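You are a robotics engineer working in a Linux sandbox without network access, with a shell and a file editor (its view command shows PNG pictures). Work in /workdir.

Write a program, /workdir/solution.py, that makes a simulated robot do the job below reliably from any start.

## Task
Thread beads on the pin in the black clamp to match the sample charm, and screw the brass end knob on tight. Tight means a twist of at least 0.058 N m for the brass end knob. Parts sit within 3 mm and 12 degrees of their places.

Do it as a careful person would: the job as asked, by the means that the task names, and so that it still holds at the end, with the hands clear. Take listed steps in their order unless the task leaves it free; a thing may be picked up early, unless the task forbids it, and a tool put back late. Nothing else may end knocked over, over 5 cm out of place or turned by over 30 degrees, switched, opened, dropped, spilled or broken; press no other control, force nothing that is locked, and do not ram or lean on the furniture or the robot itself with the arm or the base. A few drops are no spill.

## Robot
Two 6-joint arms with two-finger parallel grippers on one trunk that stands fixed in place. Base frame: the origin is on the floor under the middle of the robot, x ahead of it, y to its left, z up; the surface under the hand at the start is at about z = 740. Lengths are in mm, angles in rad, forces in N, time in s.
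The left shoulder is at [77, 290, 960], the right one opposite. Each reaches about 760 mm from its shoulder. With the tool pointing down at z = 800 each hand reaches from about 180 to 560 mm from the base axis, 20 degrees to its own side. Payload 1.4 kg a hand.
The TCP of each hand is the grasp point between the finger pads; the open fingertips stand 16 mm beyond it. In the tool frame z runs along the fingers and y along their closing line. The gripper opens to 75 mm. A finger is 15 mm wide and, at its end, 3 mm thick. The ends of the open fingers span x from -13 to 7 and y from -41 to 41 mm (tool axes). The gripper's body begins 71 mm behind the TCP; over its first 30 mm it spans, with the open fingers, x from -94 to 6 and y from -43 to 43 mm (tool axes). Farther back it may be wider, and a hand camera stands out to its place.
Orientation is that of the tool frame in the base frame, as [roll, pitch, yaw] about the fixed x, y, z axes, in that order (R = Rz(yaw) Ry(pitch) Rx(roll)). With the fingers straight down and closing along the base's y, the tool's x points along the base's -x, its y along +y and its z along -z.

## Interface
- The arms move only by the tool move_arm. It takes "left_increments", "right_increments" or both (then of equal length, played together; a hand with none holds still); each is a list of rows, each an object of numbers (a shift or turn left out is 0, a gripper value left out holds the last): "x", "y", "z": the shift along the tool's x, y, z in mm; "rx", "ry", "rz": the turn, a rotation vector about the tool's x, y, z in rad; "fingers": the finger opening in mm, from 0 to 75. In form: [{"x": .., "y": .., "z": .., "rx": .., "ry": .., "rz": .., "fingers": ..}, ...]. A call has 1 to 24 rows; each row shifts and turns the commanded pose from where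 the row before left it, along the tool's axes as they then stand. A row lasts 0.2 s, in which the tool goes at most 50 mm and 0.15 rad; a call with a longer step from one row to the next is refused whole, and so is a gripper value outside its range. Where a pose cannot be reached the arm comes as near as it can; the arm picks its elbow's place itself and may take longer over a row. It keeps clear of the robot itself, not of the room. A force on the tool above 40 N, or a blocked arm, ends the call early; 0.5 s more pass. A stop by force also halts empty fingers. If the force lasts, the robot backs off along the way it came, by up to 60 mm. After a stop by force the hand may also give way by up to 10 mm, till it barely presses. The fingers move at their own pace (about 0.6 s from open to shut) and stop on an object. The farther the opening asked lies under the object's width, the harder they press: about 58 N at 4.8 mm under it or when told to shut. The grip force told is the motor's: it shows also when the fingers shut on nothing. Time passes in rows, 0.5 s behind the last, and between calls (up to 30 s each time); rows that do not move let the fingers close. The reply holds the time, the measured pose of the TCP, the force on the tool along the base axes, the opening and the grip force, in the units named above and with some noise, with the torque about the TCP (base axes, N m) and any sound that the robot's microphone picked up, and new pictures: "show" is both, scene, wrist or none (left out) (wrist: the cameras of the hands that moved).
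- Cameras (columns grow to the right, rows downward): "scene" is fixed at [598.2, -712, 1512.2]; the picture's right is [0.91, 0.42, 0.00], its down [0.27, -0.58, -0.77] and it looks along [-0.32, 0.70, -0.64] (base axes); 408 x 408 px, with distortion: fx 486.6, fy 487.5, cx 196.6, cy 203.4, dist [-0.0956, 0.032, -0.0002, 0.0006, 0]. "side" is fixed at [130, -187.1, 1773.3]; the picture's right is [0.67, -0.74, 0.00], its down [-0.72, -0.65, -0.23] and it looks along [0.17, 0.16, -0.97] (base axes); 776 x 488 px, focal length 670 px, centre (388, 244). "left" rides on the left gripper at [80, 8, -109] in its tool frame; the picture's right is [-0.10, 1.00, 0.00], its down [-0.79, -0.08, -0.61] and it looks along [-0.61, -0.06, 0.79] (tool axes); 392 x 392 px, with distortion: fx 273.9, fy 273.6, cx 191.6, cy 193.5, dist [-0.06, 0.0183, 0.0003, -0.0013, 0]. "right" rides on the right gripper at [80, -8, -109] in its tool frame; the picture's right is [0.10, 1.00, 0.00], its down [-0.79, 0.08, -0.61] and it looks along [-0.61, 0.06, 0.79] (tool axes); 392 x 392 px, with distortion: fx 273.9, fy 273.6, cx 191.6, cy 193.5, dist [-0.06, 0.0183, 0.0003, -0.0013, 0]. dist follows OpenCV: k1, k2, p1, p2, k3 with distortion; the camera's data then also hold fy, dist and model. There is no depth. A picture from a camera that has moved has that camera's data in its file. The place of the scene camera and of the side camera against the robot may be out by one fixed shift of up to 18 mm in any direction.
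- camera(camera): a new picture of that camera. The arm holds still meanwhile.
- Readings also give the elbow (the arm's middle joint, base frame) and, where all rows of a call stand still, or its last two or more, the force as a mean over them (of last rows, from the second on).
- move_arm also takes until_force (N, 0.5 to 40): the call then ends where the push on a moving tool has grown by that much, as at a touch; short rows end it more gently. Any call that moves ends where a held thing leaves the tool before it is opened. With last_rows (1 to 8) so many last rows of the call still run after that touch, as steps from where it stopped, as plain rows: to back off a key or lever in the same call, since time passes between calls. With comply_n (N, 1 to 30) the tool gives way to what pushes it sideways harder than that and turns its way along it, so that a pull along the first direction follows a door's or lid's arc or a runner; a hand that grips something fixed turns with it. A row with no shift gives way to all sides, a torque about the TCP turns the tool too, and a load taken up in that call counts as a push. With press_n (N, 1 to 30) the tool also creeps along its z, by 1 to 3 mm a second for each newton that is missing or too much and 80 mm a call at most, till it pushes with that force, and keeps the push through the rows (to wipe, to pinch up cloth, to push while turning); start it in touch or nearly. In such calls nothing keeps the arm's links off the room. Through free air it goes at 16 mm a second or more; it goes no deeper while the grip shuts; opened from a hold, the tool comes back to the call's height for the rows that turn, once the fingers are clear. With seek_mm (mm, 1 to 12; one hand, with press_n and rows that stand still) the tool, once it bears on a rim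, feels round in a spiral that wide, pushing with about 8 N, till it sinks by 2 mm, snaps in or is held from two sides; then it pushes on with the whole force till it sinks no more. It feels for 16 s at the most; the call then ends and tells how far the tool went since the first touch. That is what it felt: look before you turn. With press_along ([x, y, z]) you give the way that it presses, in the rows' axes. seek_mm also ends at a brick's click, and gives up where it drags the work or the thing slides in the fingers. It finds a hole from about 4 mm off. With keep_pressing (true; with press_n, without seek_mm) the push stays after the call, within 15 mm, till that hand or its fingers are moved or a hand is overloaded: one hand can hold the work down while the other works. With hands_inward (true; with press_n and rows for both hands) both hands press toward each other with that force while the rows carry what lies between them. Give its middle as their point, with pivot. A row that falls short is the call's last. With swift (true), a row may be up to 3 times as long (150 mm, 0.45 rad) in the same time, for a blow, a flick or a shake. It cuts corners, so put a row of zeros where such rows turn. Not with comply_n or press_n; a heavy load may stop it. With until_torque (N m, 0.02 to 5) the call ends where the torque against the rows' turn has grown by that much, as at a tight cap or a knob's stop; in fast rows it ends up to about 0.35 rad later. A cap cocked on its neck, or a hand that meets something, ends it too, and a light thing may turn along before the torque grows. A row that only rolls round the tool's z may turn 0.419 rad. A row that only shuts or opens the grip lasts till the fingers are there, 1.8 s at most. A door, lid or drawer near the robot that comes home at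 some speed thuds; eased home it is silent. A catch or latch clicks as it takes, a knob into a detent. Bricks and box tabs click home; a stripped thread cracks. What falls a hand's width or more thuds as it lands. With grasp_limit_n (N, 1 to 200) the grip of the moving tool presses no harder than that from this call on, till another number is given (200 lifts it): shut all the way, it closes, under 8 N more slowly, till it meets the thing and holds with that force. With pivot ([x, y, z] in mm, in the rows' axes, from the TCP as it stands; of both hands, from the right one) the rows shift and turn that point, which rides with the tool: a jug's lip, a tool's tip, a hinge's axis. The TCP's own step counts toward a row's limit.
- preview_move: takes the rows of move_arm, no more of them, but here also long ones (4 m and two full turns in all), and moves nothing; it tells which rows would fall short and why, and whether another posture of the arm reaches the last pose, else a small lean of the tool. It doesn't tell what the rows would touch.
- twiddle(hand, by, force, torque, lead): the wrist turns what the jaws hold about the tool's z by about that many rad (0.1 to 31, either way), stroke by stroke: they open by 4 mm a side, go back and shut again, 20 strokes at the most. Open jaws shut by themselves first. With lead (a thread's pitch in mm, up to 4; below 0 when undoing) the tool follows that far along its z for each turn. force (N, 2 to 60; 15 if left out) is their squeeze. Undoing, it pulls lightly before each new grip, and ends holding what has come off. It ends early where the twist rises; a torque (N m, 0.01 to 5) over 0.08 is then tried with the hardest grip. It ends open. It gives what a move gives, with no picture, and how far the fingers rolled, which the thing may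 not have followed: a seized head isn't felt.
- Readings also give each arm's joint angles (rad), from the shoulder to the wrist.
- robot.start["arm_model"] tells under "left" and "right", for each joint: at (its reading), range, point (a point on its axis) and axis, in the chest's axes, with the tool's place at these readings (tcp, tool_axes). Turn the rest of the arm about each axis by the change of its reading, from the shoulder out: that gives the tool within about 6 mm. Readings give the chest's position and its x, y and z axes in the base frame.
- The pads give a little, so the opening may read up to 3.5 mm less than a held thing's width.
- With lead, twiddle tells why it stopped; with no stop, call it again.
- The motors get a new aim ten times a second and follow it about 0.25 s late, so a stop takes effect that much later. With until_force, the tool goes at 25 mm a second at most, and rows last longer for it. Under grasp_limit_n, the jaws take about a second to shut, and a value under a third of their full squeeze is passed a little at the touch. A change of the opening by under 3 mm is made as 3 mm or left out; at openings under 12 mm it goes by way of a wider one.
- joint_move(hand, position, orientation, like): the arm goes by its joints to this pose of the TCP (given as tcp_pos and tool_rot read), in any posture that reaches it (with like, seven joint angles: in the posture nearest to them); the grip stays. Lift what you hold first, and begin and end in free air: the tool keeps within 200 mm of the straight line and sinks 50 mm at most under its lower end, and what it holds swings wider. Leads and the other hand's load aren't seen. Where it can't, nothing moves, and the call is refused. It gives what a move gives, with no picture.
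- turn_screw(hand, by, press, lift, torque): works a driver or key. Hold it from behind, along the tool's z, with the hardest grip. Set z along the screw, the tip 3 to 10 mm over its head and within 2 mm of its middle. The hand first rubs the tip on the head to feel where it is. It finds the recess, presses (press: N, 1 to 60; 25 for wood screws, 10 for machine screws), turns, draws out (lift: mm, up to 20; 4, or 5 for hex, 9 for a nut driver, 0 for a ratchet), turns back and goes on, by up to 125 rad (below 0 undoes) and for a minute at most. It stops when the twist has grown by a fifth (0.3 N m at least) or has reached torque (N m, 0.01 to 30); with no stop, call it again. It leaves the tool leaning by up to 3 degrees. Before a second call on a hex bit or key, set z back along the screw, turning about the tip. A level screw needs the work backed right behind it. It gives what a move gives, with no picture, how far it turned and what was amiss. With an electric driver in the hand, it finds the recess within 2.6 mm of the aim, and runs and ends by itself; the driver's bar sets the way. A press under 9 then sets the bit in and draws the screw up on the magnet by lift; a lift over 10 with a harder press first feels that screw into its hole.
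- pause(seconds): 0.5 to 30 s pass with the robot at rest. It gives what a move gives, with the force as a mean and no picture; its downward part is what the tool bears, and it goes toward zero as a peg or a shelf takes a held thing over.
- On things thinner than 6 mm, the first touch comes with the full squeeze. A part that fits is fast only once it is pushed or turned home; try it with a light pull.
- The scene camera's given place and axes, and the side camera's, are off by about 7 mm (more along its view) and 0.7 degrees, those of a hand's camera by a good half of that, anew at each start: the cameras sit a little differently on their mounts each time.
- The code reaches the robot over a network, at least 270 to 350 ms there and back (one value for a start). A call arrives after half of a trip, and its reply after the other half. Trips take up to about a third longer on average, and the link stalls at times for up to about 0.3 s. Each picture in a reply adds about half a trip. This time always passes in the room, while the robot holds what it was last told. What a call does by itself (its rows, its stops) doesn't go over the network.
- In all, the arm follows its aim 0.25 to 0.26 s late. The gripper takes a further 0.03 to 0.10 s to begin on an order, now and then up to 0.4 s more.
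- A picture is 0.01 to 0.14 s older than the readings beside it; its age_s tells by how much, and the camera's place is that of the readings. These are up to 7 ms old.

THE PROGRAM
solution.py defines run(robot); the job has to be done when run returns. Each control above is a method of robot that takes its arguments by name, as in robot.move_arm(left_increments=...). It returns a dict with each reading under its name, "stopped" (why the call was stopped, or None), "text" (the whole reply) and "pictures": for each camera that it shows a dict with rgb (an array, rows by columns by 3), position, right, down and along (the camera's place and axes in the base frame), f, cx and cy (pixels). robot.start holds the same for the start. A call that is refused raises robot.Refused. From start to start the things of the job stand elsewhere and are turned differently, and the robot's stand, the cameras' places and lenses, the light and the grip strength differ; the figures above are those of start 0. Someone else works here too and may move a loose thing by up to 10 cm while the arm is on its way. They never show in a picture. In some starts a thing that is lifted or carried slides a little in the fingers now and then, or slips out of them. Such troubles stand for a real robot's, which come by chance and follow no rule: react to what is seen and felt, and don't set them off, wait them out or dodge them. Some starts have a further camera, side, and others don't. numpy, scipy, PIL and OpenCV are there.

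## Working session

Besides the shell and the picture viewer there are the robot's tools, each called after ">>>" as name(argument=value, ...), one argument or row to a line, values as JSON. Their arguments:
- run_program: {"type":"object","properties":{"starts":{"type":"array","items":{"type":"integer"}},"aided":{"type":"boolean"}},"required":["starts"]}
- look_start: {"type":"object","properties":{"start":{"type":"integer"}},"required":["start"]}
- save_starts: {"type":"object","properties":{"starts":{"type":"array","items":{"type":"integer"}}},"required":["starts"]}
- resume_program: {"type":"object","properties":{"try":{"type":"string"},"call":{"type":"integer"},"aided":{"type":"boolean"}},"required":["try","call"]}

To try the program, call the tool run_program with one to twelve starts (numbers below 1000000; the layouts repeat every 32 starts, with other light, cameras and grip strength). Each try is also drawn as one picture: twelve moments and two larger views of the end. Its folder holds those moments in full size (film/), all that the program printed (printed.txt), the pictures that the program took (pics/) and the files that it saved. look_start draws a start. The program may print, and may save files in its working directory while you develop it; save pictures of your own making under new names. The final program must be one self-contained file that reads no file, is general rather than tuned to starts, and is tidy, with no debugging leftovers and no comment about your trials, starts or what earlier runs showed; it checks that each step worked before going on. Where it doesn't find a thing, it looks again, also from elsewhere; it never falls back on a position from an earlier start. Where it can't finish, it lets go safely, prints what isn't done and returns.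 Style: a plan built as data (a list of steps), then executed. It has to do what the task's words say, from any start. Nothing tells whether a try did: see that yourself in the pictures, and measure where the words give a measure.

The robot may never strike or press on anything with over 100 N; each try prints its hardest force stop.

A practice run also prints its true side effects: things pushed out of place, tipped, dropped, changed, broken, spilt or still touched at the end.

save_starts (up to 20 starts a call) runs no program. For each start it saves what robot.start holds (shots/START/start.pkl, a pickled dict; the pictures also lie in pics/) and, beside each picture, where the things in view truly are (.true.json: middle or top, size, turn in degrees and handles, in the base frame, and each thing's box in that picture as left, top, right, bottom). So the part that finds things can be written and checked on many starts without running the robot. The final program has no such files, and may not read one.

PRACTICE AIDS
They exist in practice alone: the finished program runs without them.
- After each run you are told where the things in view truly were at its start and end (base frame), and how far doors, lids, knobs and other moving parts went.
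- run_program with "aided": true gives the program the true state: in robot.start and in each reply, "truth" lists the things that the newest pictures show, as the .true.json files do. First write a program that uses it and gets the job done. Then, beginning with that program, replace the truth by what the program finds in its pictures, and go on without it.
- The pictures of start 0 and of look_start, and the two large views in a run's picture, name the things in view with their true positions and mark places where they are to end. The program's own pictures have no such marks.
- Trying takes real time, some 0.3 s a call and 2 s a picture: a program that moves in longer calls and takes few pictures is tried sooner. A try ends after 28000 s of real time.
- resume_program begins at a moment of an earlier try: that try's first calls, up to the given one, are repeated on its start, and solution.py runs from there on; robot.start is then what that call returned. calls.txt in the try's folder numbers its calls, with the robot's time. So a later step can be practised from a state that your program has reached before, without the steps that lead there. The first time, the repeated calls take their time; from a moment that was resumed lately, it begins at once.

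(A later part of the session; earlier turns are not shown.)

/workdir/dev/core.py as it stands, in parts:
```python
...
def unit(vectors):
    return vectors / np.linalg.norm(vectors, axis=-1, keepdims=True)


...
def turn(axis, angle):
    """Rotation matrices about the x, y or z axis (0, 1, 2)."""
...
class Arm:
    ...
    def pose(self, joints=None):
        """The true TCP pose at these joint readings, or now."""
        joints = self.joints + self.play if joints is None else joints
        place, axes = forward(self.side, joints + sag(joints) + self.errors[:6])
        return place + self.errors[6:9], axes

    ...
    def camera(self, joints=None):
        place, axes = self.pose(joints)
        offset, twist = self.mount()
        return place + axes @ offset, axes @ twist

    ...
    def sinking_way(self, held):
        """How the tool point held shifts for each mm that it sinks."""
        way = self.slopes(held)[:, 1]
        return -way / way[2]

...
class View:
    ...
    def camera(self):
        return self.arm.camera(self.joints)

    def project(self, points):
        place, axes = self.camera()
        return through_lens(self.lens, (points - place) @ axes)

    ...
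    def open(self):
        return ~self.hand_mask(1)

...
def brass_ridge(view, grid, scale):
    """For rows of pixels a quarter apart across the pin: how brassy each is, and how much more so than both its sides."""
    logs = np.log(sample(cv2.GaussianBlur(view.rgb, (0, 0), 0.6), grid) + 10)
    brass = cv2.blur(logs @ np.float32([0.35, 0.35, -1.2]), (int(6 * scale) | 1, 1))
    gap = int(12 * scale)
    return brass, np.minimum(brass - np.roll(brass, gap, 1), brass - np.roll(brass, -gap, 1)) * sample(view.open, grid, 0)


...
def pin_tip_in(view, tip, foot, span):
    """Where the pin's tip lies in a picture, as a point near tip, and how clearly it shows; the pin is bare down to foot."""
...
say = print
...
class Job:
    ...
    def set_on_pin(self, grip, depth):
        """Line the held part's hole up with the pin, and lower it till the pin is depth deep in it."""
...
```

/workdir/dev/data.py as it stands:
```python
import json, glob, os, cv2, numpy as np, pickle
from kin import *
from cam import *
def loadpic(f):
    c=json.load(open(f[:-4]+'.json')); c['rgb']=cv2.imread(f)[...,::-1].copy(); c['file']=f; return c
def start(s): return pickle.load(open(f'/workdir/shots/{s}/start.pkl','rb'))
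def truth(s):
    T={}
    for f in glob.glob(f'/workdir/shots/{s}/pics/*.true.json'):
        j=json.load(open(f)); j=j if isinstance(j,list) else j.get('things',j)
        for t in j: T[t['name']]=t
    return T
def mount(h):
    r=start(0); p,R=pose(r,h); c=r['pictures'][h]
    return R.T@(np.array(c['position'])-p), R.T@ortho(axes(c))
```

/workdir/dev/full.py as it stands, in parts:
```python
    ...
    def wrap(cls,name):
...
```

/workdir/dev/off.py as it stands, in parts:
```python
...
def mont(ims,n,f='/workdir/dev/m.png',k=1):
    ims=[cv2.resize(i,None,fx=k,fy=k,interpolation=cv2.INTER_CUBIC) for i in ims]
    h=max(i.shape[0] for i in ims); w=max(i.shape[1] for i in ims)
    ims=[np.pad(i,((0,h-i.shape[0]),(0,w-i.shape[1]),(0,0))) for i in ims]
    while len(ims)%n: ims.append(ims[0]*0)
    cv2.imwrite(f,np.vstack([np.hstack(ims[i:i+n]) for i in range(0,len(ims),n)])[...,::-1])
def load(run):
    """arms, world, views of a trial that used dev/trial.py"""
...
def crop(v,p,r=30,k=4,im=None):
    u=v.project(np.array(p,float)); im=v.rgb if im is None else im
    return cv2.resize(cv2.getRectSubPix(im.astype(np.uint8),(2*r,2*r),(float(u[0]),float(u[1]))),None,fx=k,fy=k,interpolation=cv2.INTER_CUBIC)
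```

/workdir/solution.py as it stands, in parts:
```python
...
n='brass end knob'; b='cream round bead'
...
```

```bash
cd /workdir; for s in 0 1 3 5 11 12 13 25; do echo "--- $s"; grep -E "== pick|SUNK|TROUBLE|== put_down" runs/020_start$s/say.txt | cut -c1-75 | sed -e 's/open.*//' ; done
```

```text
--- 0
== pick red round left [-30.  -8.] 
TROUBLE thread the red round bead the right hand finds no place to look fro
== put_down  t=174 pic=39
== pick red round left [ 0. 16.] 
 SUNK True 11.9 [ 0.97 -0.39 11.67] [-2.07, 1.67, 0.35]
== pick cream cube right [34. 20.] 
 SUNK True 12.4 [ 0.96 -0.01 11.82] [-2.54, -2.44, 0.25]
== pick teal barrel right [30. 24.] 
 SUNK True 13.5 [ 0.92  0.49 13.48] [-2.64, -2.56, 0.08]
== pick gold round left [-80.  32.] 
 SUNK True 11.3 [ 0.48 -0.22 11.56] [-1.46, 0.99, 0.86]
== pick blue cube left [305.  44.] 
 SUNK True 10.0 [ 0.89 -0.52 10.67] [-0.79, 0.81, 1.27]
== pick cream round right [  0. -16.] 
TROUBLE thread the cream round bead the cream part is no longer where it wa
== pick cream round right [  0. -20.] 
== put_down  t=1121 pic=182
== pick cream round right [10. 20.] 
 SUNK True 10.9 [ 0.74  0.9  11.57] [-2.44, -2.39, 0.29]
== pick gold knob right [100.  20.] 
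 SUNK False -0.8 [ 0.82  1.66 -0.45] [-4.36, -4.0, 3.44]
 SUNK False -1.4 [ 0.01  1.37 -1.16] [-4.09, -3.99, 3.58]
 SUNK False 2.9 [4.23 1.54 3.64] [-3.06, -3.1, 2.57]
 SUNK True 7.8 [-22.64  13.51   7.76] [-3.39, -2.75, -0.65]
 SUNK True 4.3 [ 0.16 -0.83  4.27] [-1.77, -1.35, 0.56]
TROUBLE screw the end knob on tight the knob did not stay on the pin
TROUBLE screw the end knob on tight the left hand finds no place to look fr
TROUBLE screw the end knob on tight the left hand finds no place to look fr
TROUBLE screw the end knob on tight the left hand finds no place to look fr
== pick gold knob right [98.54 48.  ] 
TROUBLE screw the end knob on tight the fingers did not close on the gold p
--- 1
== pick red round right [20. 32.] 
 SUNK True 11.1 [ 0.15 -0.27 10.17] [-3.41, -3.14, -0.22]
== pick cream cube left [283.  20.] 
 SUNK True 10.1 [ 0.17 -0.35  9.14] [-1.12, 0.27, 1.17]
== pick teal barrel left [-80.  24.] 
 SUNK True 12.5 [-0.1   0.97 12.33] [-1.24, 0.43, 0.9]
== pick gold round right [70. 48.] 
 SUNK False 0.4 [-12.18   0.79  -4.02] [-5.99, -4.42, 4.09]
 SUNK True 14.8 [-8.7   4.01 14.21] [-2.19, -1.53, 1.12]
 SUNK False -0.0 [-12.58   1.33  -4.33] [-6.63, -5.27, 4.06]
 SUNK False -0.2 [-9.69  1.92 -2.66] [-6.27, -5.21, 3.96]
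 SUNK True 14.5 [-9.01  3.73 13.49] [-2.24, -1.52, 1.11]
 SUNK False 0.8 [-9.65  1.8  -3.2 ] [-6.48, -4.99, 3.9]
 SUNK False 0.2 [-1.42  2.03  0.13] [-5.08, -4.09, 3.96]
 SUNK False -0.1 [-1.73  2.34 -0.21] [-4.75, -3.73, 3.87]
 SUNK False 0.7 [-0.6   2.16  0.47] [-3.17, -3.17, 3.93]
TROUBLE thread the gold round bead the pin does not go into the hole
== put_down  t=1061 pic=197
== pick gold round right [53.64 -8.  ] 
== put_down  t=1231 pic=216
== pick gold round right [60. 32.] 
 SUNK True 15.7 [-0.34 -3.76 14.66] [-2.49, -1.95, 0.84]
== pick blue cube right [124.  32.] 
 SUNK True 14.1 [ 1.04  0.39 14.  ] [-2.02, -1.52, 1.0]
== pick cream round right [30. 32.] 
 SUNK True 11.6 [-0.39 -0.57 11.21] [-4.65, -3.51, -0.83]
== pick gold knob right [70. 32.] 
 SUNK False 1.8 [-4.68  1.7   0.39] [-5.78, -6.14, 0.36]
 SUNK True 5.8 [-1.15 -0.87  4.25] [-4.45, -3.59, 0.64]
--- 3
== pick red round right [40. 20.] 
 SUNK True 12.1 [-0.19 -0.62 11.53] [-0.29, -0.29, 1.57]
== pick cream cube left [298.  28.] 
 SUNK True 12.1 [ 0.64 -0.34 12.51] [-5.04, 3.99, -0.74]
== pick teal barrel right [ 0. 24.] 
 SUNK True 10.6 [-0.36 -0.14  9.83] [-1.06, -0.04, 1.66]
== pick gold round right [40. 24.] 
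 SUNK True 17.7 [ 0.07 -1.12 16.54] [-2.91, -0.5, 0.25]
== pick blue cube right [35. 24.] 
 SUNK True 14.4 [-0.11 -1.28 13.47] [-2.68, -1.1, 0.57]
== pick cream round right [30. 28.] 
 SUNK True 12.6 [ 0.03 -0.44 10.95] [-1.33, -0.62, 1.18]
== pick gold knob right [ 0. 24.] 
 SUNK False 2.2 [-1.58 -1.03  2.02] [-5.38, -3.09, 1.89]
TROUBLE screw the end knob on tight the fingers did not close on the knob a
--- 5
== pick red round right [ 0. 32.] 
 SUNK True 13.5 [ 1.39 -0.06 12.43] [-3.48, -1.95, 0.22]
== pick cream cube left [338.  32.] 
 SUNK True 16.8 [ 0.91  0.23 16.43] [-4.6, 3.17, -0.34]
== pick teal barrel left [-60.  36.] 
 SUNK True 18.1 [ 0.82 -0.   18.07] [-7.06, 4.28, -1.27]
== pick gold round left [-10.  36.] 
 SUNK True 14.4 [ 0.29  0.5  15.51] [-6.15, 4.28, -1.59]
== pick blue cube left [310.  44.] 
 SUNK True 16.1 [ 0.51  0.92 15.13] [-7.52, 3.63, -1.28]
== pick cream round right [10. 40.] 
 SUNK False -2.8 [ 0.24  0.38 -3.73] [-4.82, -2.04, 2.74]
 SUNK True 16.0 [-6.68  3.95 14.89] [-5.2, -1.99, 0.85]
 SUNK False -2.1 [ 0.74  0.34 -2.91] [-5.94, -2.41, 3.26]
 SUNK False -1.7 [ 0.07 -0.27 -2.72] [-4.09, -1.01, 3.35]
 SUNK False -1.8 [-1.47 -0.53 -3.03] [-5.34, -2.2, 3.18]
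 SUNK False -1.4 [ 0.27  0.07 -2.86] [-4.38, -1.96, 2.89]
 SUNK False -2.3 [-0.55 -0.15 -3.16] [-3.03, -1.11, 3.55]
 SUNK False -2.3 [-1.08  0.26 -2.83] [-2.71, -0.94, 3.46]
 SUNK False -1.3 [ 1.88  0.23 -2.16] [-4.98, -1.93, 2.93]
TROUBLE thread the cream round bead the pin does not go into the hole
== put_down  t=1178 pic=219
== pick cream round right [60. 32.] 
 SUNK True 11.2 [ 1.53 -0.1  10.53] [-2.86, -1.34, 0.55]
== pick gold knob right [97.24 40.  ] 
== put_down  t=1400 pic=253
== pick gold knob right [70. 32.] 
 SUNK False -0.3 [-1.04  0.29 -1.13] [-2.23, -1.1, 3.17]
 SUNK False -0.7 [-2.53 -0.25 -1.26] [-2.99, -1.73, 3.8]
 SUNK False 3.0 [0.25 0.75 2.47] [-5.96, -2.29, 1.12]
--- 11
== pick red round right [10. 28.] 
 SUNK True 13.4 [ 2.17  0.91 13.96] [-1.35, -1.45, 0.7]
== pick cream cube right [128.  24.] 
 SUNK True 10.6 [ 1.63 -0.03 10.78] [-4.07, -4.02, -0.27]
== pick teal barrel right [20. 28.] 
 SUNK True 11.9 [ 2.18 -0.12 12.38] [-2.98, -2.77, -0.09]
== pick gold round right [26.32 44.  ] 
== put_down  t=580 pic=103
== pick gold round right [338.53  28.  ] 
== put_down  t=664 pic=118
== pick gold round right [10. 28.] 
 SUNK True 10.0 [1.88 0.12 9.61] [-5.63, -5.79, -1.85]
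== pick blue cube right [109.  28.] 
 SUNK True 12.0 [ 1.54  0.   12.3 ] [-5.47, -4.65, -1.5]
== pick cream round right [20. 28.] 
 SUNK True 11.5 [ 0.89  0.07 11.39] [-6.5, -5.94, -1.86]
== pick gold knob left [-70.  16.] 
 SUNK True 3.3 [-0.13 -0.88  3.69] [-2.22, 1.26, 0.58]
TROUBLE screw the end knob on tight the left arm was stopped: stopped in ro
TROUBLE screw the end knob on tight the left arm was stopped: stopped in ro
TROUBLE screw the end knob on tight the left arm was stopped: stopped in ro
--- 12
== pick red round right [70. 32.] 
 SUNK True 13.4 [ 1.12 -0.21 14.06] [-0.88, -0.86, 1.35]
== pick cream cube right [14. 32.] 
 SUNK True 12.9 [ 2.14 -0.17 13.43] [-0.68, -0.62, 1.72]
== pick teal barrel right [10. 32.] 
 SUNK True 13.9 [ 0.94 -0.03 13.94] [-4.85, -2.63, -0.33]
== pick gold round left [-50.  20.] 
 SUNK True 11.7 [-0.29 -0.42 11.35] [-7.71, 4.88, -2.28]
== pick blue cube left [295.  24.] 
 SUNK True 12.4 [ 0.95 -0.42 12.35] [-4.76, 2.96, -1.26]
== pick cream round right [40. 32.] 
 SUNK True 10.9 [ 0.9  -0.38 11.12] [-2.38, -1.41, 0.63]
== pick gold knob right [70. 36.] 
 SUNK False -0.1 [ 2.33 -2.22 -0.19] [-2.87, -2.02, 2.62]
 SUNK False 0.1 [1.67 1.95 0.92] [-4.19, -2.92, 2.84]
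 SUNK True 3.7 [0.41 0.06 3.47] [-2.53, -1.72, 2.38]
TROUBLE screw the end knob on tight the fingers did not close on the knob a
--- 13
== pick red round right [70. 36.] 
 SUNK True 11.5 [ 1.75  1.44 11.7 ] [-5.45, -3.91, -0.39]
== pick cream cube left [339.  20.] 
 SUNK True 12.0 [-0.28  0.25 10.69] [-1.63, 0.47, 0.9]
== pick teal barrel right [40. 36.] 
 SUNK True 11.8 [ 2.05 -0.08 11.98] [-0.36, -0.32, 1.33]
== pick gold round right [40. 36.] 
 SUNK True 12.0 [ 2.09  0.16 12.63] [-3.13, -2.3, 0.19]
== pick blue cube left [352.  16.] 
 SUNK True 11.1 [-0.1   0.65 10.41] [-4.14, 1.99, -0.54]
== pick cream round right [20. 36.] 
 SUNK False -0.9 [-0.9  -4.39 -1.65] [-5.75, -3.9, 2.22]
 SUNK True 13.7 [ 1.31 -1.03 13.37] [-3.54, -2.05, 0.52]
== pick gold knob right [ 0. 36.] 
 SUNK False -0.4 [ 0.38  1.12 -0.22] [-4.55, -2.97, 2.87]
 SUNK False 0.1 [0.1  1.2  0.62] [-4.31, -3.29, 2.79]
 SUNK False 0.7 [-0.62 -0.42 -0.69] [-5.85, -4.53, 2.72]
 SUNK False -0.2 [-6.76  1.65 -0.21] [-4.9, -3.95, 3.73]
 SUNK False 0.2 [-2.64  0.29 -1.02] [-4.02, -2.73, 3.07]
 SUNK False -0.5 [-5.98  0.11 -0.44] [-4.56, -3.01, 3.8]
 SUNK False 1.0 [-2.17  0.33  0.63] [-6.59, -4.69, 3.17]
 SUNK False 0.2 [-1.56 -0.04  0.67] [-3.41, -1.93, 3.53]
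 SUNK False 0.2 [ 0.18 -0.77  0.06] [-2.47, -1.61, 2.97]
TROUBLE screw the end knob on tight the pin does not go into the hole
== put_down  t=1706 pic=278
== pick gold knob right [20. 36.] 
 SUNK False -0.3 [-0.59 -0.55 -0.76] [-4.43, -3.45, 2.52]
 SUNK False 0.1 [-1.89 -0.42 -1.31] [-5.54, -4.43, 1.89]
 SUNK False 0.5 [-1.1  -1.01 -0.97] [-5.91, -4.68, 1.83]
 SUNK False -0.6 [-0.61 -0.33 -1.34] [-5.47, -4.64, 2.6]
 SUNK False -0.3 [-1.82 -0.25 -1.03] [-4.06, -3.56, 2.73]
 SUNK False 2.9 [-2.31  0.04  2.11] [-3.15, -2.91, 2.65]
TROUBLE screw the end knob on tight the fingers did not close on the knob a
--- 25
== pick red round left [-80.  12.] 
 SUNK True 10.7 [0.2  0.21 9.61] [-1.37, 0.79, 1.47]
== pick cream cube left [342.  16.] 
 SUNK True 10.9 [ 1.44 -0.08 11.44] [-0.85, 0.54, 1.28]
== pick teal barrel right [ -6.94 -24.  ] 
== put_down  t=437 pic=88
== pick teal barrel right [70. 28.] 
 SUNK True 13.2 [ 1.04 -0.11 13.47] [-2.62, -2.35, 0.28]
== pick gold round right [30. 28.] 
 SUNK True 12.3 [ 0.68  0.11 11.74] [-1.38, -1.49, 1.09]
== pick blue cube right [35. 36.] 
TROUBLE thread the blue cube bead the blue part is no longer where it was
== pick blue cube left [320.  36.] 
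 SUNK True 10.2 [-0.62  0.74  9.87] [-2.25, 0.89, 0.33]
== pick cream round left [-30.  16.] 
 SUNK True 10.1 [0.22 0.34 9.74] [-2.02, 1.0, 0.88]
== pick gold knob left [-40.  16.] 
 SUNK True 3.4 [0.31 0.77 3.14] [-3.47, 2.55, -0.08]
TROUBLE screw the end knob on tight the left arm was stopped: stopped in ro
```

```bash
cd /workdir/dev; cat > t65.py <<'E'
import pickle,sys,numpy as np
for s in sys.argv[2:]:
    L=pickle.load(open(f'/workdir/runs/{s}/log.pkl','rb')); V=L['views']
    print('---',s); last=None
    for i,v in enumerate(V):
        if v['tag'].startswith('set_on_pin'):
            k=v['truth'].get(sys.argv[1]); p=v['truth'].get('charm pin')
            if k and k['centre'][2]>880:
                row=(k['centre'],k['tilt'],p and p['centre'],p and p['tilt'])
                if row!=last: print(i,v['arm'][0],*row)
                last=row
E
python t65.py 'brass end knob' 020_start13 020_start0 | head -150; python - <<'E'
import pickle
L=pickle.load(open('/workdir/runs/020_start13/log.pkl','rb')); print(L['truth']['brass end knob'], L['truth']['charm pin'])
E
```

```text
--- 020_start13
198 r [466.0, 73.0, 925.0] 1 [465.0, 70.0, 826.0] 0
200 r [465.0, 75.0, 915.0] 2 [465.0, 70.0, 826.0] 0
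202 r [467.0, 73.0, 915.0] 2 [465.0, 70.0, 826.0] 0
206 r [467.0, 73.0, 916.0] 3 [465.0, 70.0, 826.0] 0
208 r [469.0, 74.0, 908.0] 3 [466.0, 71.0, 826.0] 1
210 r [466.0, 75.0, 928.0] 1 [465.0, 70.0, 826.0] 0
212 r [466.0, 74.0, 917.0] 2 [465.0, 70.0, 826.0] 0
216 r [469.0, 76.0, 908.0] 2 [466.0, 71.0, 826.0] 1
217 l [469.0, 76.0, 908.0] 2 [466.0, 71.0, 826.0] 2
218 r [466.0, 75.0, 925.0] 1 [465.0, 70.0, 826.0] 0
220 r [466.0, 72.0, 915.0] 2 [465.0, 70.0, 826.0] 0
222 r [469.0, 74.0, 908.0] 2 [467.0, 71.0, 826.0] 2
224 r [467.0, 73.0, 925.0] 1 [465.0, 70.0, 826.0] 0
226 r [465.0, 74.0, 915.0] 2 [465.0, 70.0, 826.0] 0
228 r [466.0, 73.0, 915.0] 2 [465.0, 70.0, 826.0] 0
230 r [471.0, 78.0, 908.0] 2 [467.0, 72.0, 826.0] 3
231 l [471.0, 78.0, 908.0] 2 [467.0, 73.0, 826.0] 3
232 r [466.0, 74.0, 924.0] 1 [465.0, 70.0, 826.0] 0
234 r [465.0, 75.0, 915.0] 2 [465.0, 70.0, 826.0] 0
235 l [465.0, 75.0, 916.0] 2 [465.0, 70.0, 826.0] 0
236 r [468.0, 73.0, 916.0] 1 [465.0, 70.0, 826.0] 0
238 r [467.0, 74.0, 916.0] 2 [465.0, 70.0, 826.0] 0
240 r [471.0, 76.0, 908.0] 2 [467.0, 71.0, 826.0] 2
242 r [466.0, 73.0, 923.0] 1 [465.0, 70.0, 826.0] 0
244 r [465.0, 73.0, 913.0] 2 [465.0, 70.0, 826.0] 0
245 l [465.0, 73.0, 914.0] 2 [465.0, 70.0, 826.0] 0
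246 r [466.0, 72.0, 915.0] 2 [465.0, 70.0, 826.0] 0
248 r [470.0, 77.0, 908.0] 1 [467.0, 72.0, 826.0] 3
249 l [471.0, 77.0, 908.0] 1 [467.0, 72.0, 826.0] 3
250 r [466.0, 74.0, 925.0] 1 [465.0, 70.0, 826.0] 0
252 r [465.0, 75.0, 918.0] 2 [465.0, 70.0, 826.0] 0
254 r [467.0, 75.0, 918.0] 1 [465.0, 70.0, 826.0] 0
255 l [467.0, 75.0, 918.0] 2 [465.0, 70.0, 826.0] 0
256 r [471.0, 79.0, 908.0] 1 [467.0, 72.0, 826.0] 2
258 r [466.0, 74.0, 927.0] 1 [465.0, 70.0, 826.0] 0
259 l [466.0, 75.0, 928.0] 1 [465.0, 70.0, 826.0] 0
260 r [466.0, 74.0, 920.0] 1 [465.0, 70.0, 826.0] 0
262 r [467.0, 76.0, 915.0] 1 [465.0, 70.0, 826.0] 0
264 r [468.0, 75.0, 916.0] 1 [465.0, 70.0, 826.0] 0
266 r [470.0, 78.0, 908.0] 1 [467.0, 72.0, 826.0] 2
268 r [467.0, 75.0, 927.0] 1 [465.0, 70.0, 826.0] 0
270 r [463.0, 73.0, 919.0] 2 [465.0, 70.0, 826.0] 0
272 r [467.0, 75.0, 919.0] 1 [465.0, 70.0, 826.0] 0
274 r [466.0, 74.0, 917.0] 1 [465.0, 70.0, 826.0] 0
276 r [468.0, 75.0, 908.0] 1 [466.0, 71.0, 826.0] 1
296 r [465.0, 77.0, 925.0] 2 [465.0, 70.0, 826.0] 0
298 r [467.0, 71.0, 916.0] 5 [465.0, 70.0, 826.0] 0
300 r [467.0, 73.0, 917.0] 4 [465.0, 70.0, 826.0] 0
302 r [466.0, 74.0, 917.0] 4 [465.0, 70.0, 826.0] 0
304 r [468.0, 75.0, 908.0] 4 [466.0, 71.0, 826.0] 1
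306 r [466.0, 75.0, 923.0] 3 [465.0, 70.0, 826.0] 0
308 r [467.0, 71.0, 916.0] 5 [465.0, 70.0, 826.0] 0
310 r [467.0, 75.0, 917.0] 4 [465.0, 70.0, 826.0] 0
314 r [467.0, 75.0, 908.0] 5 [466.0, 71.0, 826.0] 1
316 r [466.0, 77.0, 925.0] 3 [465.0, 70.0, 826.0] 0
317 l [467.0, 77.0, 925.0] 3 [465.0, 70.0, 826.0] 0
318 r [466.0, 71.0, 915.0] 6 [465.0, 70.0, 826.0] 0
320 r [465.0, 73.0, 915.0] 5 [465.0, 70.0, 826.0] 0
322 r [468.0, 76.0, 908.0] 5 [466.0, 71.0, 826.0] 1
323 l [468.0, 76.0, 908.0] 5 [466.0, 71.0, 826.0] 2
324 r [465.0, 76.0, 926.0] 3 [465.0, 70.0, 826.0] 0
326 r [468.0, 71.0, 914.0] 5 [465.0, 70.0, 826.0] 0
328 r [466.0, 74.0, 915.0] 5 [465.0, 70.0, 826.0] 0
330 r [466.0, 73.0, 914.0] 5 [465.0, 70.0, 826.0] 0
332 r [468.0, 75.0, 908.0] 5 [466.0, 71.0, 826.0] 2
334 r [466.0, 77.0, 925.0] 3 [465.0, 70.0, 826.0] 0
335 l [466.0, 76.0, 925.0] 3 [465.0, 70.0, 826.0] 0
336 r [468.0, 71.0, 915.0] 5 [465.0, 70.0, 826.0] 0
338 r [466.0, 74.0, 916.0] 5 [465.0, 70.0, 826.0] 0
340 r [468.0, 76.0, 908.0] 5 [466.0, 71.0, 826.0] 1
342 r [465.0, 76.0, 924.0] 4 [465.0, 70.0, 826.0] 0
344 r [467.0, 71.0, 916.0] 6 [465.0, 70.0, 826.0] 0
345 l [466.0, 71.0, 916.0] 6 [465.0, 70.0, 826.0] 0
346 r [465.0, 72.0, 916.0] 6 [465.0, 70.0, 826.0] 0
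348 r [466.0, 75.0, 904.0] 2 [466.0, 72.0, 826.0] 2
350 r [465.0, 70.0, 904.0] 0 [465.0, 70.0, 826.0] 0
--- 020_start0
215 r [367.0, 24.0, 927.0] 1 [365.0, 20.0, 826.0] 0
217 r [365.0, 21.0, 916.0] 1 [365.0, 20.0, 826.0] 0
219 r [365.0, 23.0, 916.0] 1 [365.0, 20.0, 826.0] 0
221 r [365.0, 23.0, 908.0] 2 [365.0, 20.0, 826.0] 0
223 r [365.0, 23.0, 924.0] 0 [365.0, 20.0, 826.0] 0
225 r [364.0, 23.0, 914.0] 1 [365.0, 20.0, 826.0] 0
227 r [366.0, 23.0, 914.0] 1 [365.0, 20.0, 826.0] 0
229 r [366.0, 22.0, 908.0] 2 [365.0, 20.0, 826.0] 0
231 r [366.0, 24.0, 924.0] 1 [365.0, 20.0, 826.0] 0
233 r [364.0, 21.0, 914.0] 2 [365.0, 20.0, 826.0] 0
235 r [366.0, 21.0, 915.0] 2 [365.0, 20.0, 826.0] 0
237 r [365.0, 22.0, 915.0] 2 [365.0, 20.0, 826.0] 0
239 r [364.0, 21.0, 904.0] 1 [364.0, 20.0, 826.0] 1
241 r [366.0, 24.0, 926.0] 1 [368.0, 25.0, 848.0] 1
243 r [377.0, 21.0, 923.0] 3 [373.0, 21.0, 845.0] 3
245 r [376.0, 26.0, 923.0] 4 [372.0, 24.0, 845.0] 4
246 l [377.0, 26.0, 923.0] 4 [372.0, 24.0, 845.0] 4
247 r [390.0, 36.0, 921.0] 10 [378.0, 29.0, 844.0] 10
249 r [394.0, 39.0, 919.0] 16 [375.0, 28.0, 843.0] 16
251 r [385.0, 30.0, 905.0] 24 [359.0, 12.0, 834.0] 24
252 l [385.0, 30.0, 906.0] 24 [359.0, 12.0, 834.0] 24
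253 r [384.0, 29.0, 893.0] 25 [357.0, 9.0, 822.0] 25
255 r [366.0, 22.0, 930.0] 12 [357.0, 8.0, 854.0] 12
256 l [365.0, 22.0, 930.0] 12 [357.0, 8.0, 854.0] 12
257 r [362.0, 20.0, 914.0] 15 [350.0, 4.0, 838.0] 15
259 r [361.0, 19.0, 900.0] 17 [347.0, 1.0, 825.0] 17
{'name': 'brass end knob', 'centre': [465.0, 70.0, 901.0], 'size': [17.0, 17.0, 17.0], 'yaw': -75.0, 'tilt': 0, 'foot_top_z': [893.0, 910.0]} {'name': 'charm pin', 'centre': [465.0, 70.0, 826.0], 'size': [18.0, 12.0, 148.0], 'yaw': -91.0, 'tilt': 0, 'foot_top_z': [752.0, 900.0]}
```

```bash
cd /workdir/dev; cat > t66.py <<'E'
from off import *
import sys
ims=[]
for run,idx in (('020_start13',(204,205,206,207,208,209)),('020_start0',(219,220,221,222,237,238))):
    A,W,V,L=load(run)
    for i in idx:
        v=V[i]; ims.append(crop(v,np.r_[W.pin,908],r=45,k=3))
        print(i,v.arm.name,v.camera()[0],np.degrees(np.arctan2(*(np.r_[W.pin,908]-v.camera()[0])[1::-1])))
mont(ims,6)
E
python t66.py; grep -n "" ../runs/020_start13/say.txt | sed -n '/set_on_pin.*pic=198/,+32p' | cut -c1-150
```

```text
204 right [408.1  -56.28 974.88] 65.9143244199347
205 left [ 397.89  304.28 1035.33] -73.94971671262938
206 right [405.53 -55.18 975.71] 64.76477363188324
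207 left [ 399.58  303.48 1035.9 ] -74.28291594833912
208 right [407.96 -53.2  967.73] 65.33322875083579
209 left [ 399.87  303.38 1035.9 ] -74.34467001852555
219 right [ 335.15  -88.88 1001.47] 74.66777181645504
220 left [265.69 261.11 977.8 ] -67.61391080405681
221 right [336.78 -88.35 995.22] 75.40235284231429
222 left [265.29 260.92 977.3 ] -67.51707341163709
237 right [ 344.49  -90.55 1002.53] 79.48792456099794
238 left [264.79 260.82 976.13] -67.40724383270377
287:== set_on_pin   t=1236 pic=198
288: hold [2.74 0.05 9.73] [0.05 0.11 0.03] fault 0.13 0.13
289:  pin right [ 0.33 -1.02 -1.35] clarity 1.07
290:  pin left [-0.53  1.6  -3.02] clarity 1.09
291: measure far 1.41 high 0.09 score 0.78 tip [464.85  68.87 899.29] miss [ 1.28 -0.59 17.36]
292: hold [2.8  0.16 9.76] [ 0.07 -0.22  0.05] fault 0.11 0.12
293:  pin right [ 1.81 -0.82  0.04] clarity 1.06
294:  pin left [-0.43  0.07 -0.33] clarity 1.00
295: measure far 1.02 high -0.04 score 0.78 tip [466.2   67.09 899.33] miss [-0.85 -1.92  7.19]
296: hold [ 2.87 -0.05  9.81] [-0.03  0.01 -0.02] fault 0.10 0.10
297:  pin right [-0.58  0.36  0.16] clarity 1.06
298:  pin left [ 0.05 -0.08  0.15] clarity 1.17
299: measure far -0.32 high 0.42 score 0.76 tip [465.71  67.66 898.91] miss [0.32 0.79 8.14]
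300: hold [ 2.85 -0.04  9.8 ] [0.02 0.04 0.01] fault 0.12 0.11
301:  pin right [-0.15  0.05 -0.03] clarity 1.03
302:  pin left [ 0.16 -0.02  0.1 ] clarity 1.12
303: measure far -0.22 high 0.12 score 0.78 tip [465.66  67.93 898.79] miss [0.57 0.06 8.13]
304: hold [ 2.87 -0.01  9.81] [-0.02  0.08 -0.01] fault 0.11 0.10
305:  pin right [-0.01  0.08  0.11] clarity 1.06
306:  pin left [ 0.37  0.13 -0.04] clarity 1.09
307: measure far 0.56 high -0.13 score 0.77 tip [465.38  67.44 898.92] miss [-0.07  0.1   9.02]
308: hold [2.85 0.08 9.8 ] [-0.04  0.04 -0.03] fault 0.11 0.11
309:  pin right [-0.05 -0.73 -4.25] clarity 1.20
310:  pin left [ 2.59  1.46 -4.15] clarity 1.16
311: measure far -3.62 high -0.24 score 0.74 tip [467.18  70.6  899.16] miss [0.4  1.11 0.22]
312: SUNK False -0.4 [ 0.38  1.12 -0.22] [-4.55, -2.97, 2.87]
313: hold [2.81 0.12 9.77] [-0.02 -0.05 -0.01] fault 0.12 0.12
314:  pin right [ 0.5  -1.09 -1.32] clarity 1.07
315:  pin left [-1.22  1.59 -3.24] clarity 1.08
316: measure far 2.35 high -0.13 score 0.77 tip [464.72  68.08 900.05] miss [-0.95 -0.44 19.86]
317: hold [2.79 0.07 9.76] [ 0.02 -0.02  0.01] fault 0.13 0.13
318:  pin right [-0.1  -0.23 -0.44] clarity 1.07
319:  pin left [-0.01 -0.03  0.05] clarity 1.17
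```

View /workdir/dev/m.png

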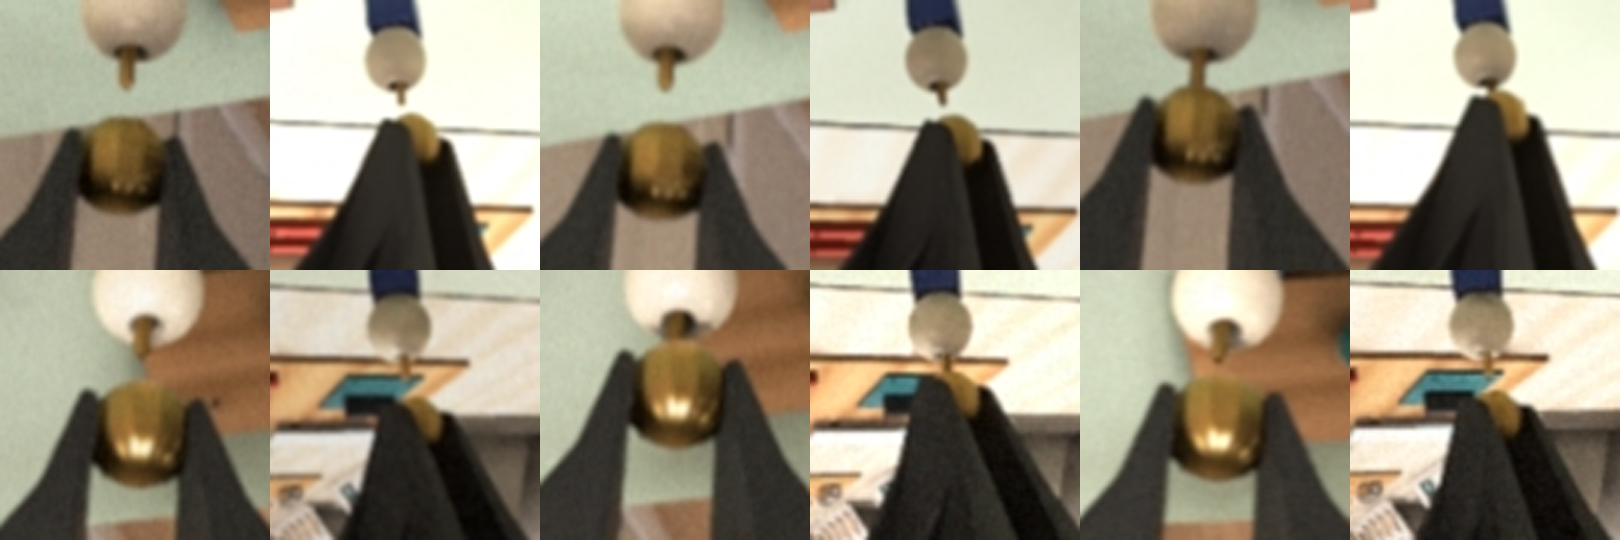

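```bash
cd /workdir/dev; cat > t67.py <<'E'
from off import *
import sys,re
def nums(s): return np.array([float(x) for x in re.findall(r'-?\d+\.?\d*',s)])
def sets(run):
    """yields (first view index, list of (held, miss)) for each set_on_pin"""
    txt=open(f'/workdir/runs/{run}/say.txt').read()
    for m in re.finditer(r'== set_on_pin.*?pic=(\d+)\n(.*?)(?=\n== |\Z)',txt,re.S):
        rows=[]
        for l in m.group(2).split('\n'):
            if l.startswith(' hold'): h=nums(l)[:3]
            if l.startswith(' measure'): rows.append((h,nums(l.split('miss')[1]),nums(l)[:3]))
        yield int(m.group(1)),rows
if __name__=='__main__':
  for run in sys.argv[1:]:
    A,W,V,L=load(run)
    for first,rows in sets(run):
        E=[]; name=None
        for k,(h,miss,f) in enumerate(rows):
            own,side=V[first+2*k],V[first+2*k+1]; T={**side.meta['truth'],**own.meta['truth']}
            place,axes=own.arm.pose(own.joints); mid=place+axes@h
            c=[t for n,t in T.items() if (n.endswith('bead') or 'knob' in n) and np.linalg.norm(t['centre']-mid)<14 and t['centre'][2]>905]
            if not c or not 5<miss[2]<22: continue
            t=c[0]; name=t['name']; pin=np.array(L['truth']['charm pin']['centre']) if L['truth']['charm pin']['tilt']==0 else np.array(V[30].meta['truth'].get('charm pin',{'centre':[365,20,0]})['centre'])
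            own.arm.joints=own.joints; own.arm.play=np.zeros(6); way=own.arm.sinking_way(h)
            yaw=np.arctan2(-axes[0,1],axes[1,1]); R=C.turn(2,yaw)
            true=(pin-(np.array(t['centre'])+miss[2]*way))@R
            E.append(np.r_[true[:2]-miss[:2],t['centre'][2]-t['size'][2]/2-900-miss[2],t['tilt'],miss[2]])
            d=np.r_[W.pin,908]-side.camera()[0]; ang=np.degrees(C.wrap(np.arctan2(d[1],d[0])-yaw))
        if E:
            E=np.array(E); print(run[4:],'%-18s'%name,own.arm.name[0],'pitch %2.0f yaw %4.0f ang %4.0f far %3.0f n %2d'%(np.degrees(np.arccos(-axes[2,2])),np.degrees(yaw),ang,np.linalg.norm(d),len(E)),'err',E[:,:3].mean(0).round(1),'sd',E[:,:2].std(0).round(1),'tilt %.0f'%E[:,3].mean())
E
python t67.py 020_start{0,1,3,5,11,12,13,25}
```

```text
start0 red round bead     l pitch 11 yaw  -73 ang  145 far 273 n  3 err [-0.6  1.5 -2.7] sd [0.2 0.2] tilt 5
start0 cream cube bead    r pitch 16 yaw   61 ang -129 far 272 n  6 err [-1.  -1.9 -0.4] sd [1.2 1. ] tilt 3
start0 teal barrel bead   r pitch 19 yaw   69 ang -136 far 275 n  6 err [-0.6 -1.  -2.4] sd [0.3 0.3] tilt 2
start0 yellow round bead  l pitch 29 yaw  -67 ang  139 far 269 n  3 err [-0.1 -0.4 -3.1] sd [0.4 0.5] tilt 3
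start0 blue cube bead     l pitch 39 yaw  -66 ang  138 far 251 n  2 err [ 0.1 -0.2 -2. ] sd [0.7 0.3] tilt 3
start0 cream round bead   r pitch 16 yaw   72 ang -139 far 273 n  3 err [ 0.1 -0.5 -1. ] sd [0.3 0.5] tilt 2
start0 brass end knob     r pitch 16 yaw   69 ang -117 far 272 n 13 err [-0.4 -0.9 -2.8] sd [1.8 1. ] tilt 4
start1 red round bead     r pitch 29 yaw   65 ang -138 far 272 n  3 err [ 0.5  0.7 -2.4] sd [0.1 0.3] tilt 2
start1 cream cube bead    l pitch 17 yaw  -63 ang  141 far 272 n  3 err [ 1.  -0.6 -1.3] sd [0.3 0.9] tilt 0
start1 teal barrel bead   l pitch 20 yaw  -64 ang  141 far 272 n  4 err [ 0.7 -0.7 -1.9] sd [0.3 0.3] tilt 1
start1 yellow round bead  r pitch 49 yaw   77 ang -158 far 252 n 36 err [ 0.1  3.6 -2.5] sd [0.5 0.6] tilt 21
start1 yellow round bead  r pitch 28 yaw   62 ang -135 far 271 n  4 err [ 0.8  0.2 -2.2] sd [0.6 0.6] tilt 3
start1 blue cube bead     r pitch 30 yaw   64 ang -138 far 270 n  6 err [-0.6  0.1 -1.2] sd [0.5 0.3] tilt 1
start1 cream round bead   r pitch 28 yaw   65 ang -139 far 271 n  3 err [1.3 1.  0.1] sd [0.1 0.8] tilt 2
start1 brass end knob     r pitch 27 yaw   65 ang -138 far 289 n  8 err [-1.   0.1  1.6] sd [1.  0.4] tilt 11
start3 red round bead     r pitch 15 yaw   57 ang -139 far 272 n  4 err [1.1 0.7 0.3] sd [0.4 0.4] tilt 2
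start3 cream cube bead    l pitch 23 yaw  -63 ang  141 far 273 n  2 err [ 0.3 -0.6 -1. ] sd [0.5 0. ] tilt 2
start3 teal barrel bead   r pitch 21 yaw   71 ang -144 far 268 n  6 err [ 0.9  0.4 -2.4] sd [0.3 0.2] tilt 2
start3 yellow round bead  r pitch 20 yaw   66 ang -139 far 272 n  2 err [ 0.9 -0.1  0.7] sd [0.2 0.2] tilt 2
start3 blue cube bead     r pitch 21 yaw   69 ang -139 far 274 n  4 err [ 0.3  0.3 -1.7] sd [0.4 0.3] tilt 0
start3 cream round bead   r pitch 24 yaw   68 ang -142 far 270 n  3 err [ 1.   0.2 -2. ] sd [0.6 0.5] tilt 4
start3 brass end knob     r pitch 21 yaw   68 ang -141 far 271 n  6 err [ 0.1  0.1 -2. ] sd [0.4 0.4] tilt 2
start5 red round bead     r pitch 29 yaw   57 ang -141 far 271 n  2 err [-1.   0.1 -2.5] sd [0.1 0.4] tilt 2
start5 cream cube bead    l pitch 28 yaw  -62 ang  140 far 272 n  3 err [ 0.2 -0.3 -2.1] sd [0.4 0.2] tilt 1
start5 teal barrel bead   l pitch 31 yaw  -60 ang  142 far 271 n  2 err [-0.5 -0.8 -1.2] sd [0.1 0.3] tilt 1
start5 yellow round bead  l pitch 28 yaw  -61 ang  139 far 268 n  3 err [-0.4  0.2 -1.5] sd [0.4 0.3] tilt 4
start5 blue cube bead     l pitch 38 yaw  -70 ang  138 far 268 n  3 err [-0.4 -0.4 -1.5] sd [0.4 0.1] tilt 4
start5 cream round bead   r pitch 37 yaw   70 ang -157 far 271 n 35 err [-1.2  4.  -3. ] sd [0.4 0.7] tilt 3
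start5 cream round bead   r pitch 29 yaw   53 ang -136 far 272 n  2 err [-1.2  0.1 -2.2] sd [0.4 0.2] tilt 1
start5 brass end knob     r pitch 31 yaw   54 ang -138 far 269 n  9 err [-1.7 -0.1 -1.5] sd [0.5 0.3] tilt 2
start11 red round bead     r pitch 25 yaw   83 ang -148 far 273 n  3 err [-1.9 -1.3 -1.1] sd [0.6 0.5] tilt 4
start11 cream cube bead    r pitch 22 yaw   67 ang -140 far 273 n  5 err [-1.2 -0.6 -1.2] sd [0.3 0.1] tilt 1
start11 teal barrel bead   r pitch 25 yaw   72 ang -135 far 273 n  2 err [-1.  -0.3 -1.1] sd [0.2 0.1] tilt 2
start11 yellow round bead  r pitch 22 yaw   71 ang -133 far 272 n  6 err [-2.  -1.4 -0.7] sd [0.3 0.6] tilt 6
start11 blue cube bead     r pitch 26 yaw   79 ang -142 far 253 n  3 err [-2.  -0.7 -2. ] sd [0.5 0.3] tilt 1
start11 cream round bead   r pitch 22 yaw   75 ang -137 far 274 n  2 err [-1.3 -0.8 -1.6] sd [0.  0.2] tilt 4
start11 brass end knob     l pitch 14 yaw  -54 ang  131 far 290 n  3 err [-0.3  0.1 -0.2] sd [0.7 0.4] tilt 2
start12 red round bead     r pitch 28 yaw   70 ang -138 far 271 n  2 err [-0.2 -0.6 -1.8] sd [0.6 0.2] tilt 2
start12 cream cube bead    r pitch 29 yaw   77 ang -144 far 269 n  3 err [-1.2 -0.3 -1.2] sd [0.3 0.3] tilt 4
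start12 teal barrel bead   r pitch 28 yaw   73 ang -142 far 270 n  3 err [-0.3  0.2 -1.2] sd [0.5 0.1] tilt 2
start12 yellow round bead  l pitch 16 yaw  -68 ang  135 far 272 n  2 err [ 0.2 -0.3 -1.5] sd [0.5 0.2] tilt 3
start12 blue cube bead     l pitch 20 yaw  -63 ang  133 far 271 n  3 err [-0.4  0.2 -1. ] sd [0.1 0.2] tilt 1
start12 cream round bead   r pitch 28 yaw   65 ang -132 far 269 n  4 err [-0.3  1.5 -1. ] sd [0.3 0.4] tilt 6
start12 brass end knob     r pitch 33 yaw   68 ang -135 far 267 n 14 err [-1.1 -0.2 -0.7] sd [0.4 0.4] tilt 2
start13 red round bead     r pitch 34 yaw   64 ang -137 far 250 n  6 err [-2.1 -2.1 -2.8] sd [0.4 0.6] tilt 12
start13 cream cube bead    l pitch 17 yaw  -65 ang  141 far 289 n  4 err [ 1.2 -0.6 -2.7] sd [0.6 0.4] tilt 2
start13 teal barrel bead   r pitch 33 yaw   65 ang -138 far 274 n  2 err [-1.7 -0.6 -2. ] sd [0.2 0.2] tilt 2
start13 yellow round bead  r pitch 33 yaw   66 ang -138 far 275 n  2 err [-2.6 -0.9 -2.1] sd [0.3 0. ] tilt 3
start13 blue cube bead     l pitch 12 yaw  -67 ang  143 far 289 n  3 err [ 0.2  0.1 -1.7] sd [0.6 0.3] tilt 1
start13 cream round bead   r pitch 32 yaw   64 ang -138 far 272 n 10 err [-2.2 -0.7 -2.1] sd [0.3 1.4] tilt 6
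start13 brass end knob     r pitch 35 yaw   64 ang -151 far 275 n 31 err [-3.2 -0.6 -0.9] sd [0.9 0.5] tilt 2
start13 brass end knob     r pitch 33 yaw   72 ang -128 far 273 n 21 err [-2.7 -0.6 -1.4] sd [0.5 0.5] tilt 4
start25 red round bead     l pitch  8 yaw  -63 ang  139 far 293 n  4 err [ 0.7 -0.  -2. ] sd [0.4 0.4] tilt 2
start25 cream cube bead    l pitch 13 yaw  -66 ang  141 far 272 n  4 err [-0.1  0.3 -0.6] sd [0.2 0.3] tilt 2
start25 teal barrel bead   r pitch 23 yaw   74 ang -138 far 275 n  3 err [ 0.3  0.3 -1.1] sd [0.5 0.6] tilt 1
start25 yellow round bead  r pitch 25 yaw   78 ang -141 far 273 n  2 err [-0.4  0.5 -0.6] sd [0.5 0.2] tilt 2
start25 blue cube bead     l pitch 31 yaw  -60 ang  136 far 269 n  4 err [ 1.5 -1.2 -1.6] sd [0.4 0.3] tilt 2
start25 cream round bead   l pitch 12 yaw  -62 ang  137 far 272 n  3 err [ 0.3 -1.  -1.3] sd [0.4 0.5] tilt 3
start25 brass end knob     l pitch 12 yaw  -59 ang  134 far 291 n  3 err [-0.1 -0.1 -0.7] sd [0.2 0.2] tilt 1
```

```bash
cd /workdir/dev; cat > t68.py <<'E'
from t67 import *
ims=[]
for s in (13,11,5,12,0,25,3,1):
    run=f'020_start{s}'; A,W,V,L=load(run); S=list(sets(run))
    row=[]
    for first,rows in S:
        if len(rows)>1 and V[first].arm.name=='right': row.append(V[first+3])
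    row=row[:1]+row[-2:]
    for v in row:
        im=crop(v,np.r_[W.pin,903],r=32,k=3); cv2.putText(im,str(s),(3,20),0,0.7,(255,0,0),2); ims.append(im)
mont(ims,9)
E
python t68.py
```

```text
(no output)
```

View /workdir/dev/m.png

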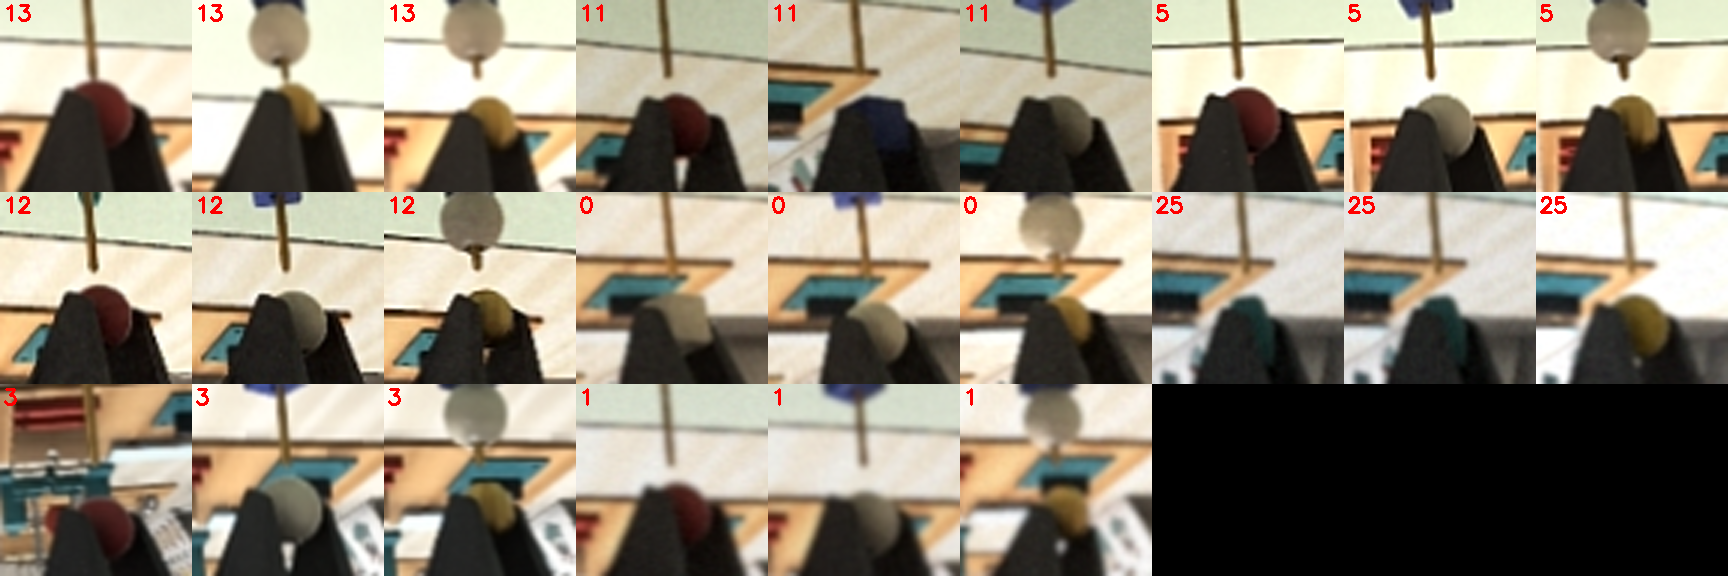

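```bash
cd /workdir/dev; cat > t69.py <<'E'
from t67 import *
def lean(view,tip,foot):
    """angle (deg) of the pin in the picture against the reckoned upright; + = foot lies toward across"""
    tip,cl=C.pin_tip_in(view,tip,foot,12); foot=np.r_[tip[:2],foot[2]]
    across=C.unit(np.cross(tip-view.camera()[0],C.UP))
    hs=np.arange(3,tip[2]-foot[2]-3,1.0); offs=np.arange(-9,9.01,0.25)
    grid=view.project(tip-hs[:,None,None]*C.UP+offs[:,None]*across)
    scale=view.lens['f']/np.linalg.norm(tip-view.camera()[0])
    b,r=C.brass_ridge(view,grid,1.0)
    r=np.clip(r,0,0.4); best=None
    sl=np.radians(np.arange(-6,6.01,0.1)); o=np.arange(-1,1.01,0.25)
    sc=np.array([[C.map_coordinates(r,[np.arange(len(hs)),(a+s*hs+9)/0.25],order=1).mean() for a in o] for s in sl])
    i,j=np.unravel_index(sc.argmax(),sc.shape); return np.degrees(sl[i]),sc.max()
for run in sys.argv[1:]:
    A,W,V,L=load(run); top=C.COLLAR; out=[]
    for (first,rows),h in zip([x for x in sets(run) if len(x[1])>1],(19,16,22,19,16)):
        own,side=V[first+2],V[first+3]
        print(run[4:],own.arm.name[0],'own %.1f (%.2f)'%lean(own,np.r_[W.pin,900],np.r_[W.pin,top+8]),'side %.1f (%.2f)'%lean(side,np.r_[W.pin,900],np.r_[W.pin,top+8]))
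        top+=h
E
python t69.py 020_start{13,11,5,12,0,25,3,1}
```

```text
start13 r own -1.2 (0.39) side 0.6 (0.40)
start13 l own -0.3 (0.40) side -1.1 (0.18)
start13 r own -0.6 (0.39) side 0.8 (0.40)
start13 r own -2.8 (0.40) side -0.3 (0.40)
start13 l own -2.9 (0.40) side -0.0 (0.29)
start11 r own -0.7 (0.30) side 1.4 (0.34)
start11 r own -0.4 (0.36) side -0.0 (0.33)
start11 r own -0.9 (0.34) side -0.6 (0.40)
start11 r own -0.0 (0.28) side -0.6 (0.40)
start11 r own -0.0 (0.17) side -3.2 (0.40)
start5 r own -0.7 (0.40) side 1.1 (0.38)
start5 l own -0.0 (0.38) side -0.8 (0.22)
start5 l own -0.0 (0.38) side -0.6 (0.19)
start5 l own -0.0 (0.36) side -1.3 (0.33)
start5 l own -2.5 (0.40) side -0.0 (0.40)
start12 r own -0.5 (0.35) side 1.5 (0.38)
start12 r own -0.4 (0.32) side 1.3 (0.38)
start12 r own -0.0 (0.32) side 1.3 (0.39)
start12 l own 1.3 (0.37) side -0.6 (0.35)
start12 l own -2.9 (0.40) side -0.0 (0.30)
start0 l own 0.6 (0.40) side -0.9 (0.30)
start0 r own -0.5 (0.34) side 1.3 (0.37)
start0 r own -0.0 (0.35) side -0.0 (0.39)
start0 l own 2.9 (0.38) side -1.3 (0.39)
start0 l own -2.7 (0.40) side -0.0 (0.40)
start25 l own 1.1 (0.39) side -1.4 (0.25)
start25 l own 0.5 (0.39) side -1.3 (0.26)
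start25 r own -1.1 (0.37) side 0.4 (0.33)
start25 r own -0.9 (0.28) side 1.1 (0.39)
start25 l own -0.0 (0.40) side -4.1 (0.34)
start3 r own -1.0 (0.38) side 0.7 (0.30)
start3 l own -0.0 (0.39) side -0.5 (0.19)
start3 r own -0.0 (0.32) side 1.3 (0.36)
start3 r own -0.6 (0.34) side -0.0 (0.38)
start3 r own -0.0 (0.25) side -1.9 (0.40)
start1 r own -0.3 (0.38) side -0.0 (0.35)
start1 l own 1.2 (0.39) side -1.8 (0.24)
start1 l own 0.7 (0.38) side -1.6 (0.29)
start1 r own -1.7 (0.40) side 0.4 (0.37)
start1 r own -3.9 (0.40) side -0.0 (0.37)
```

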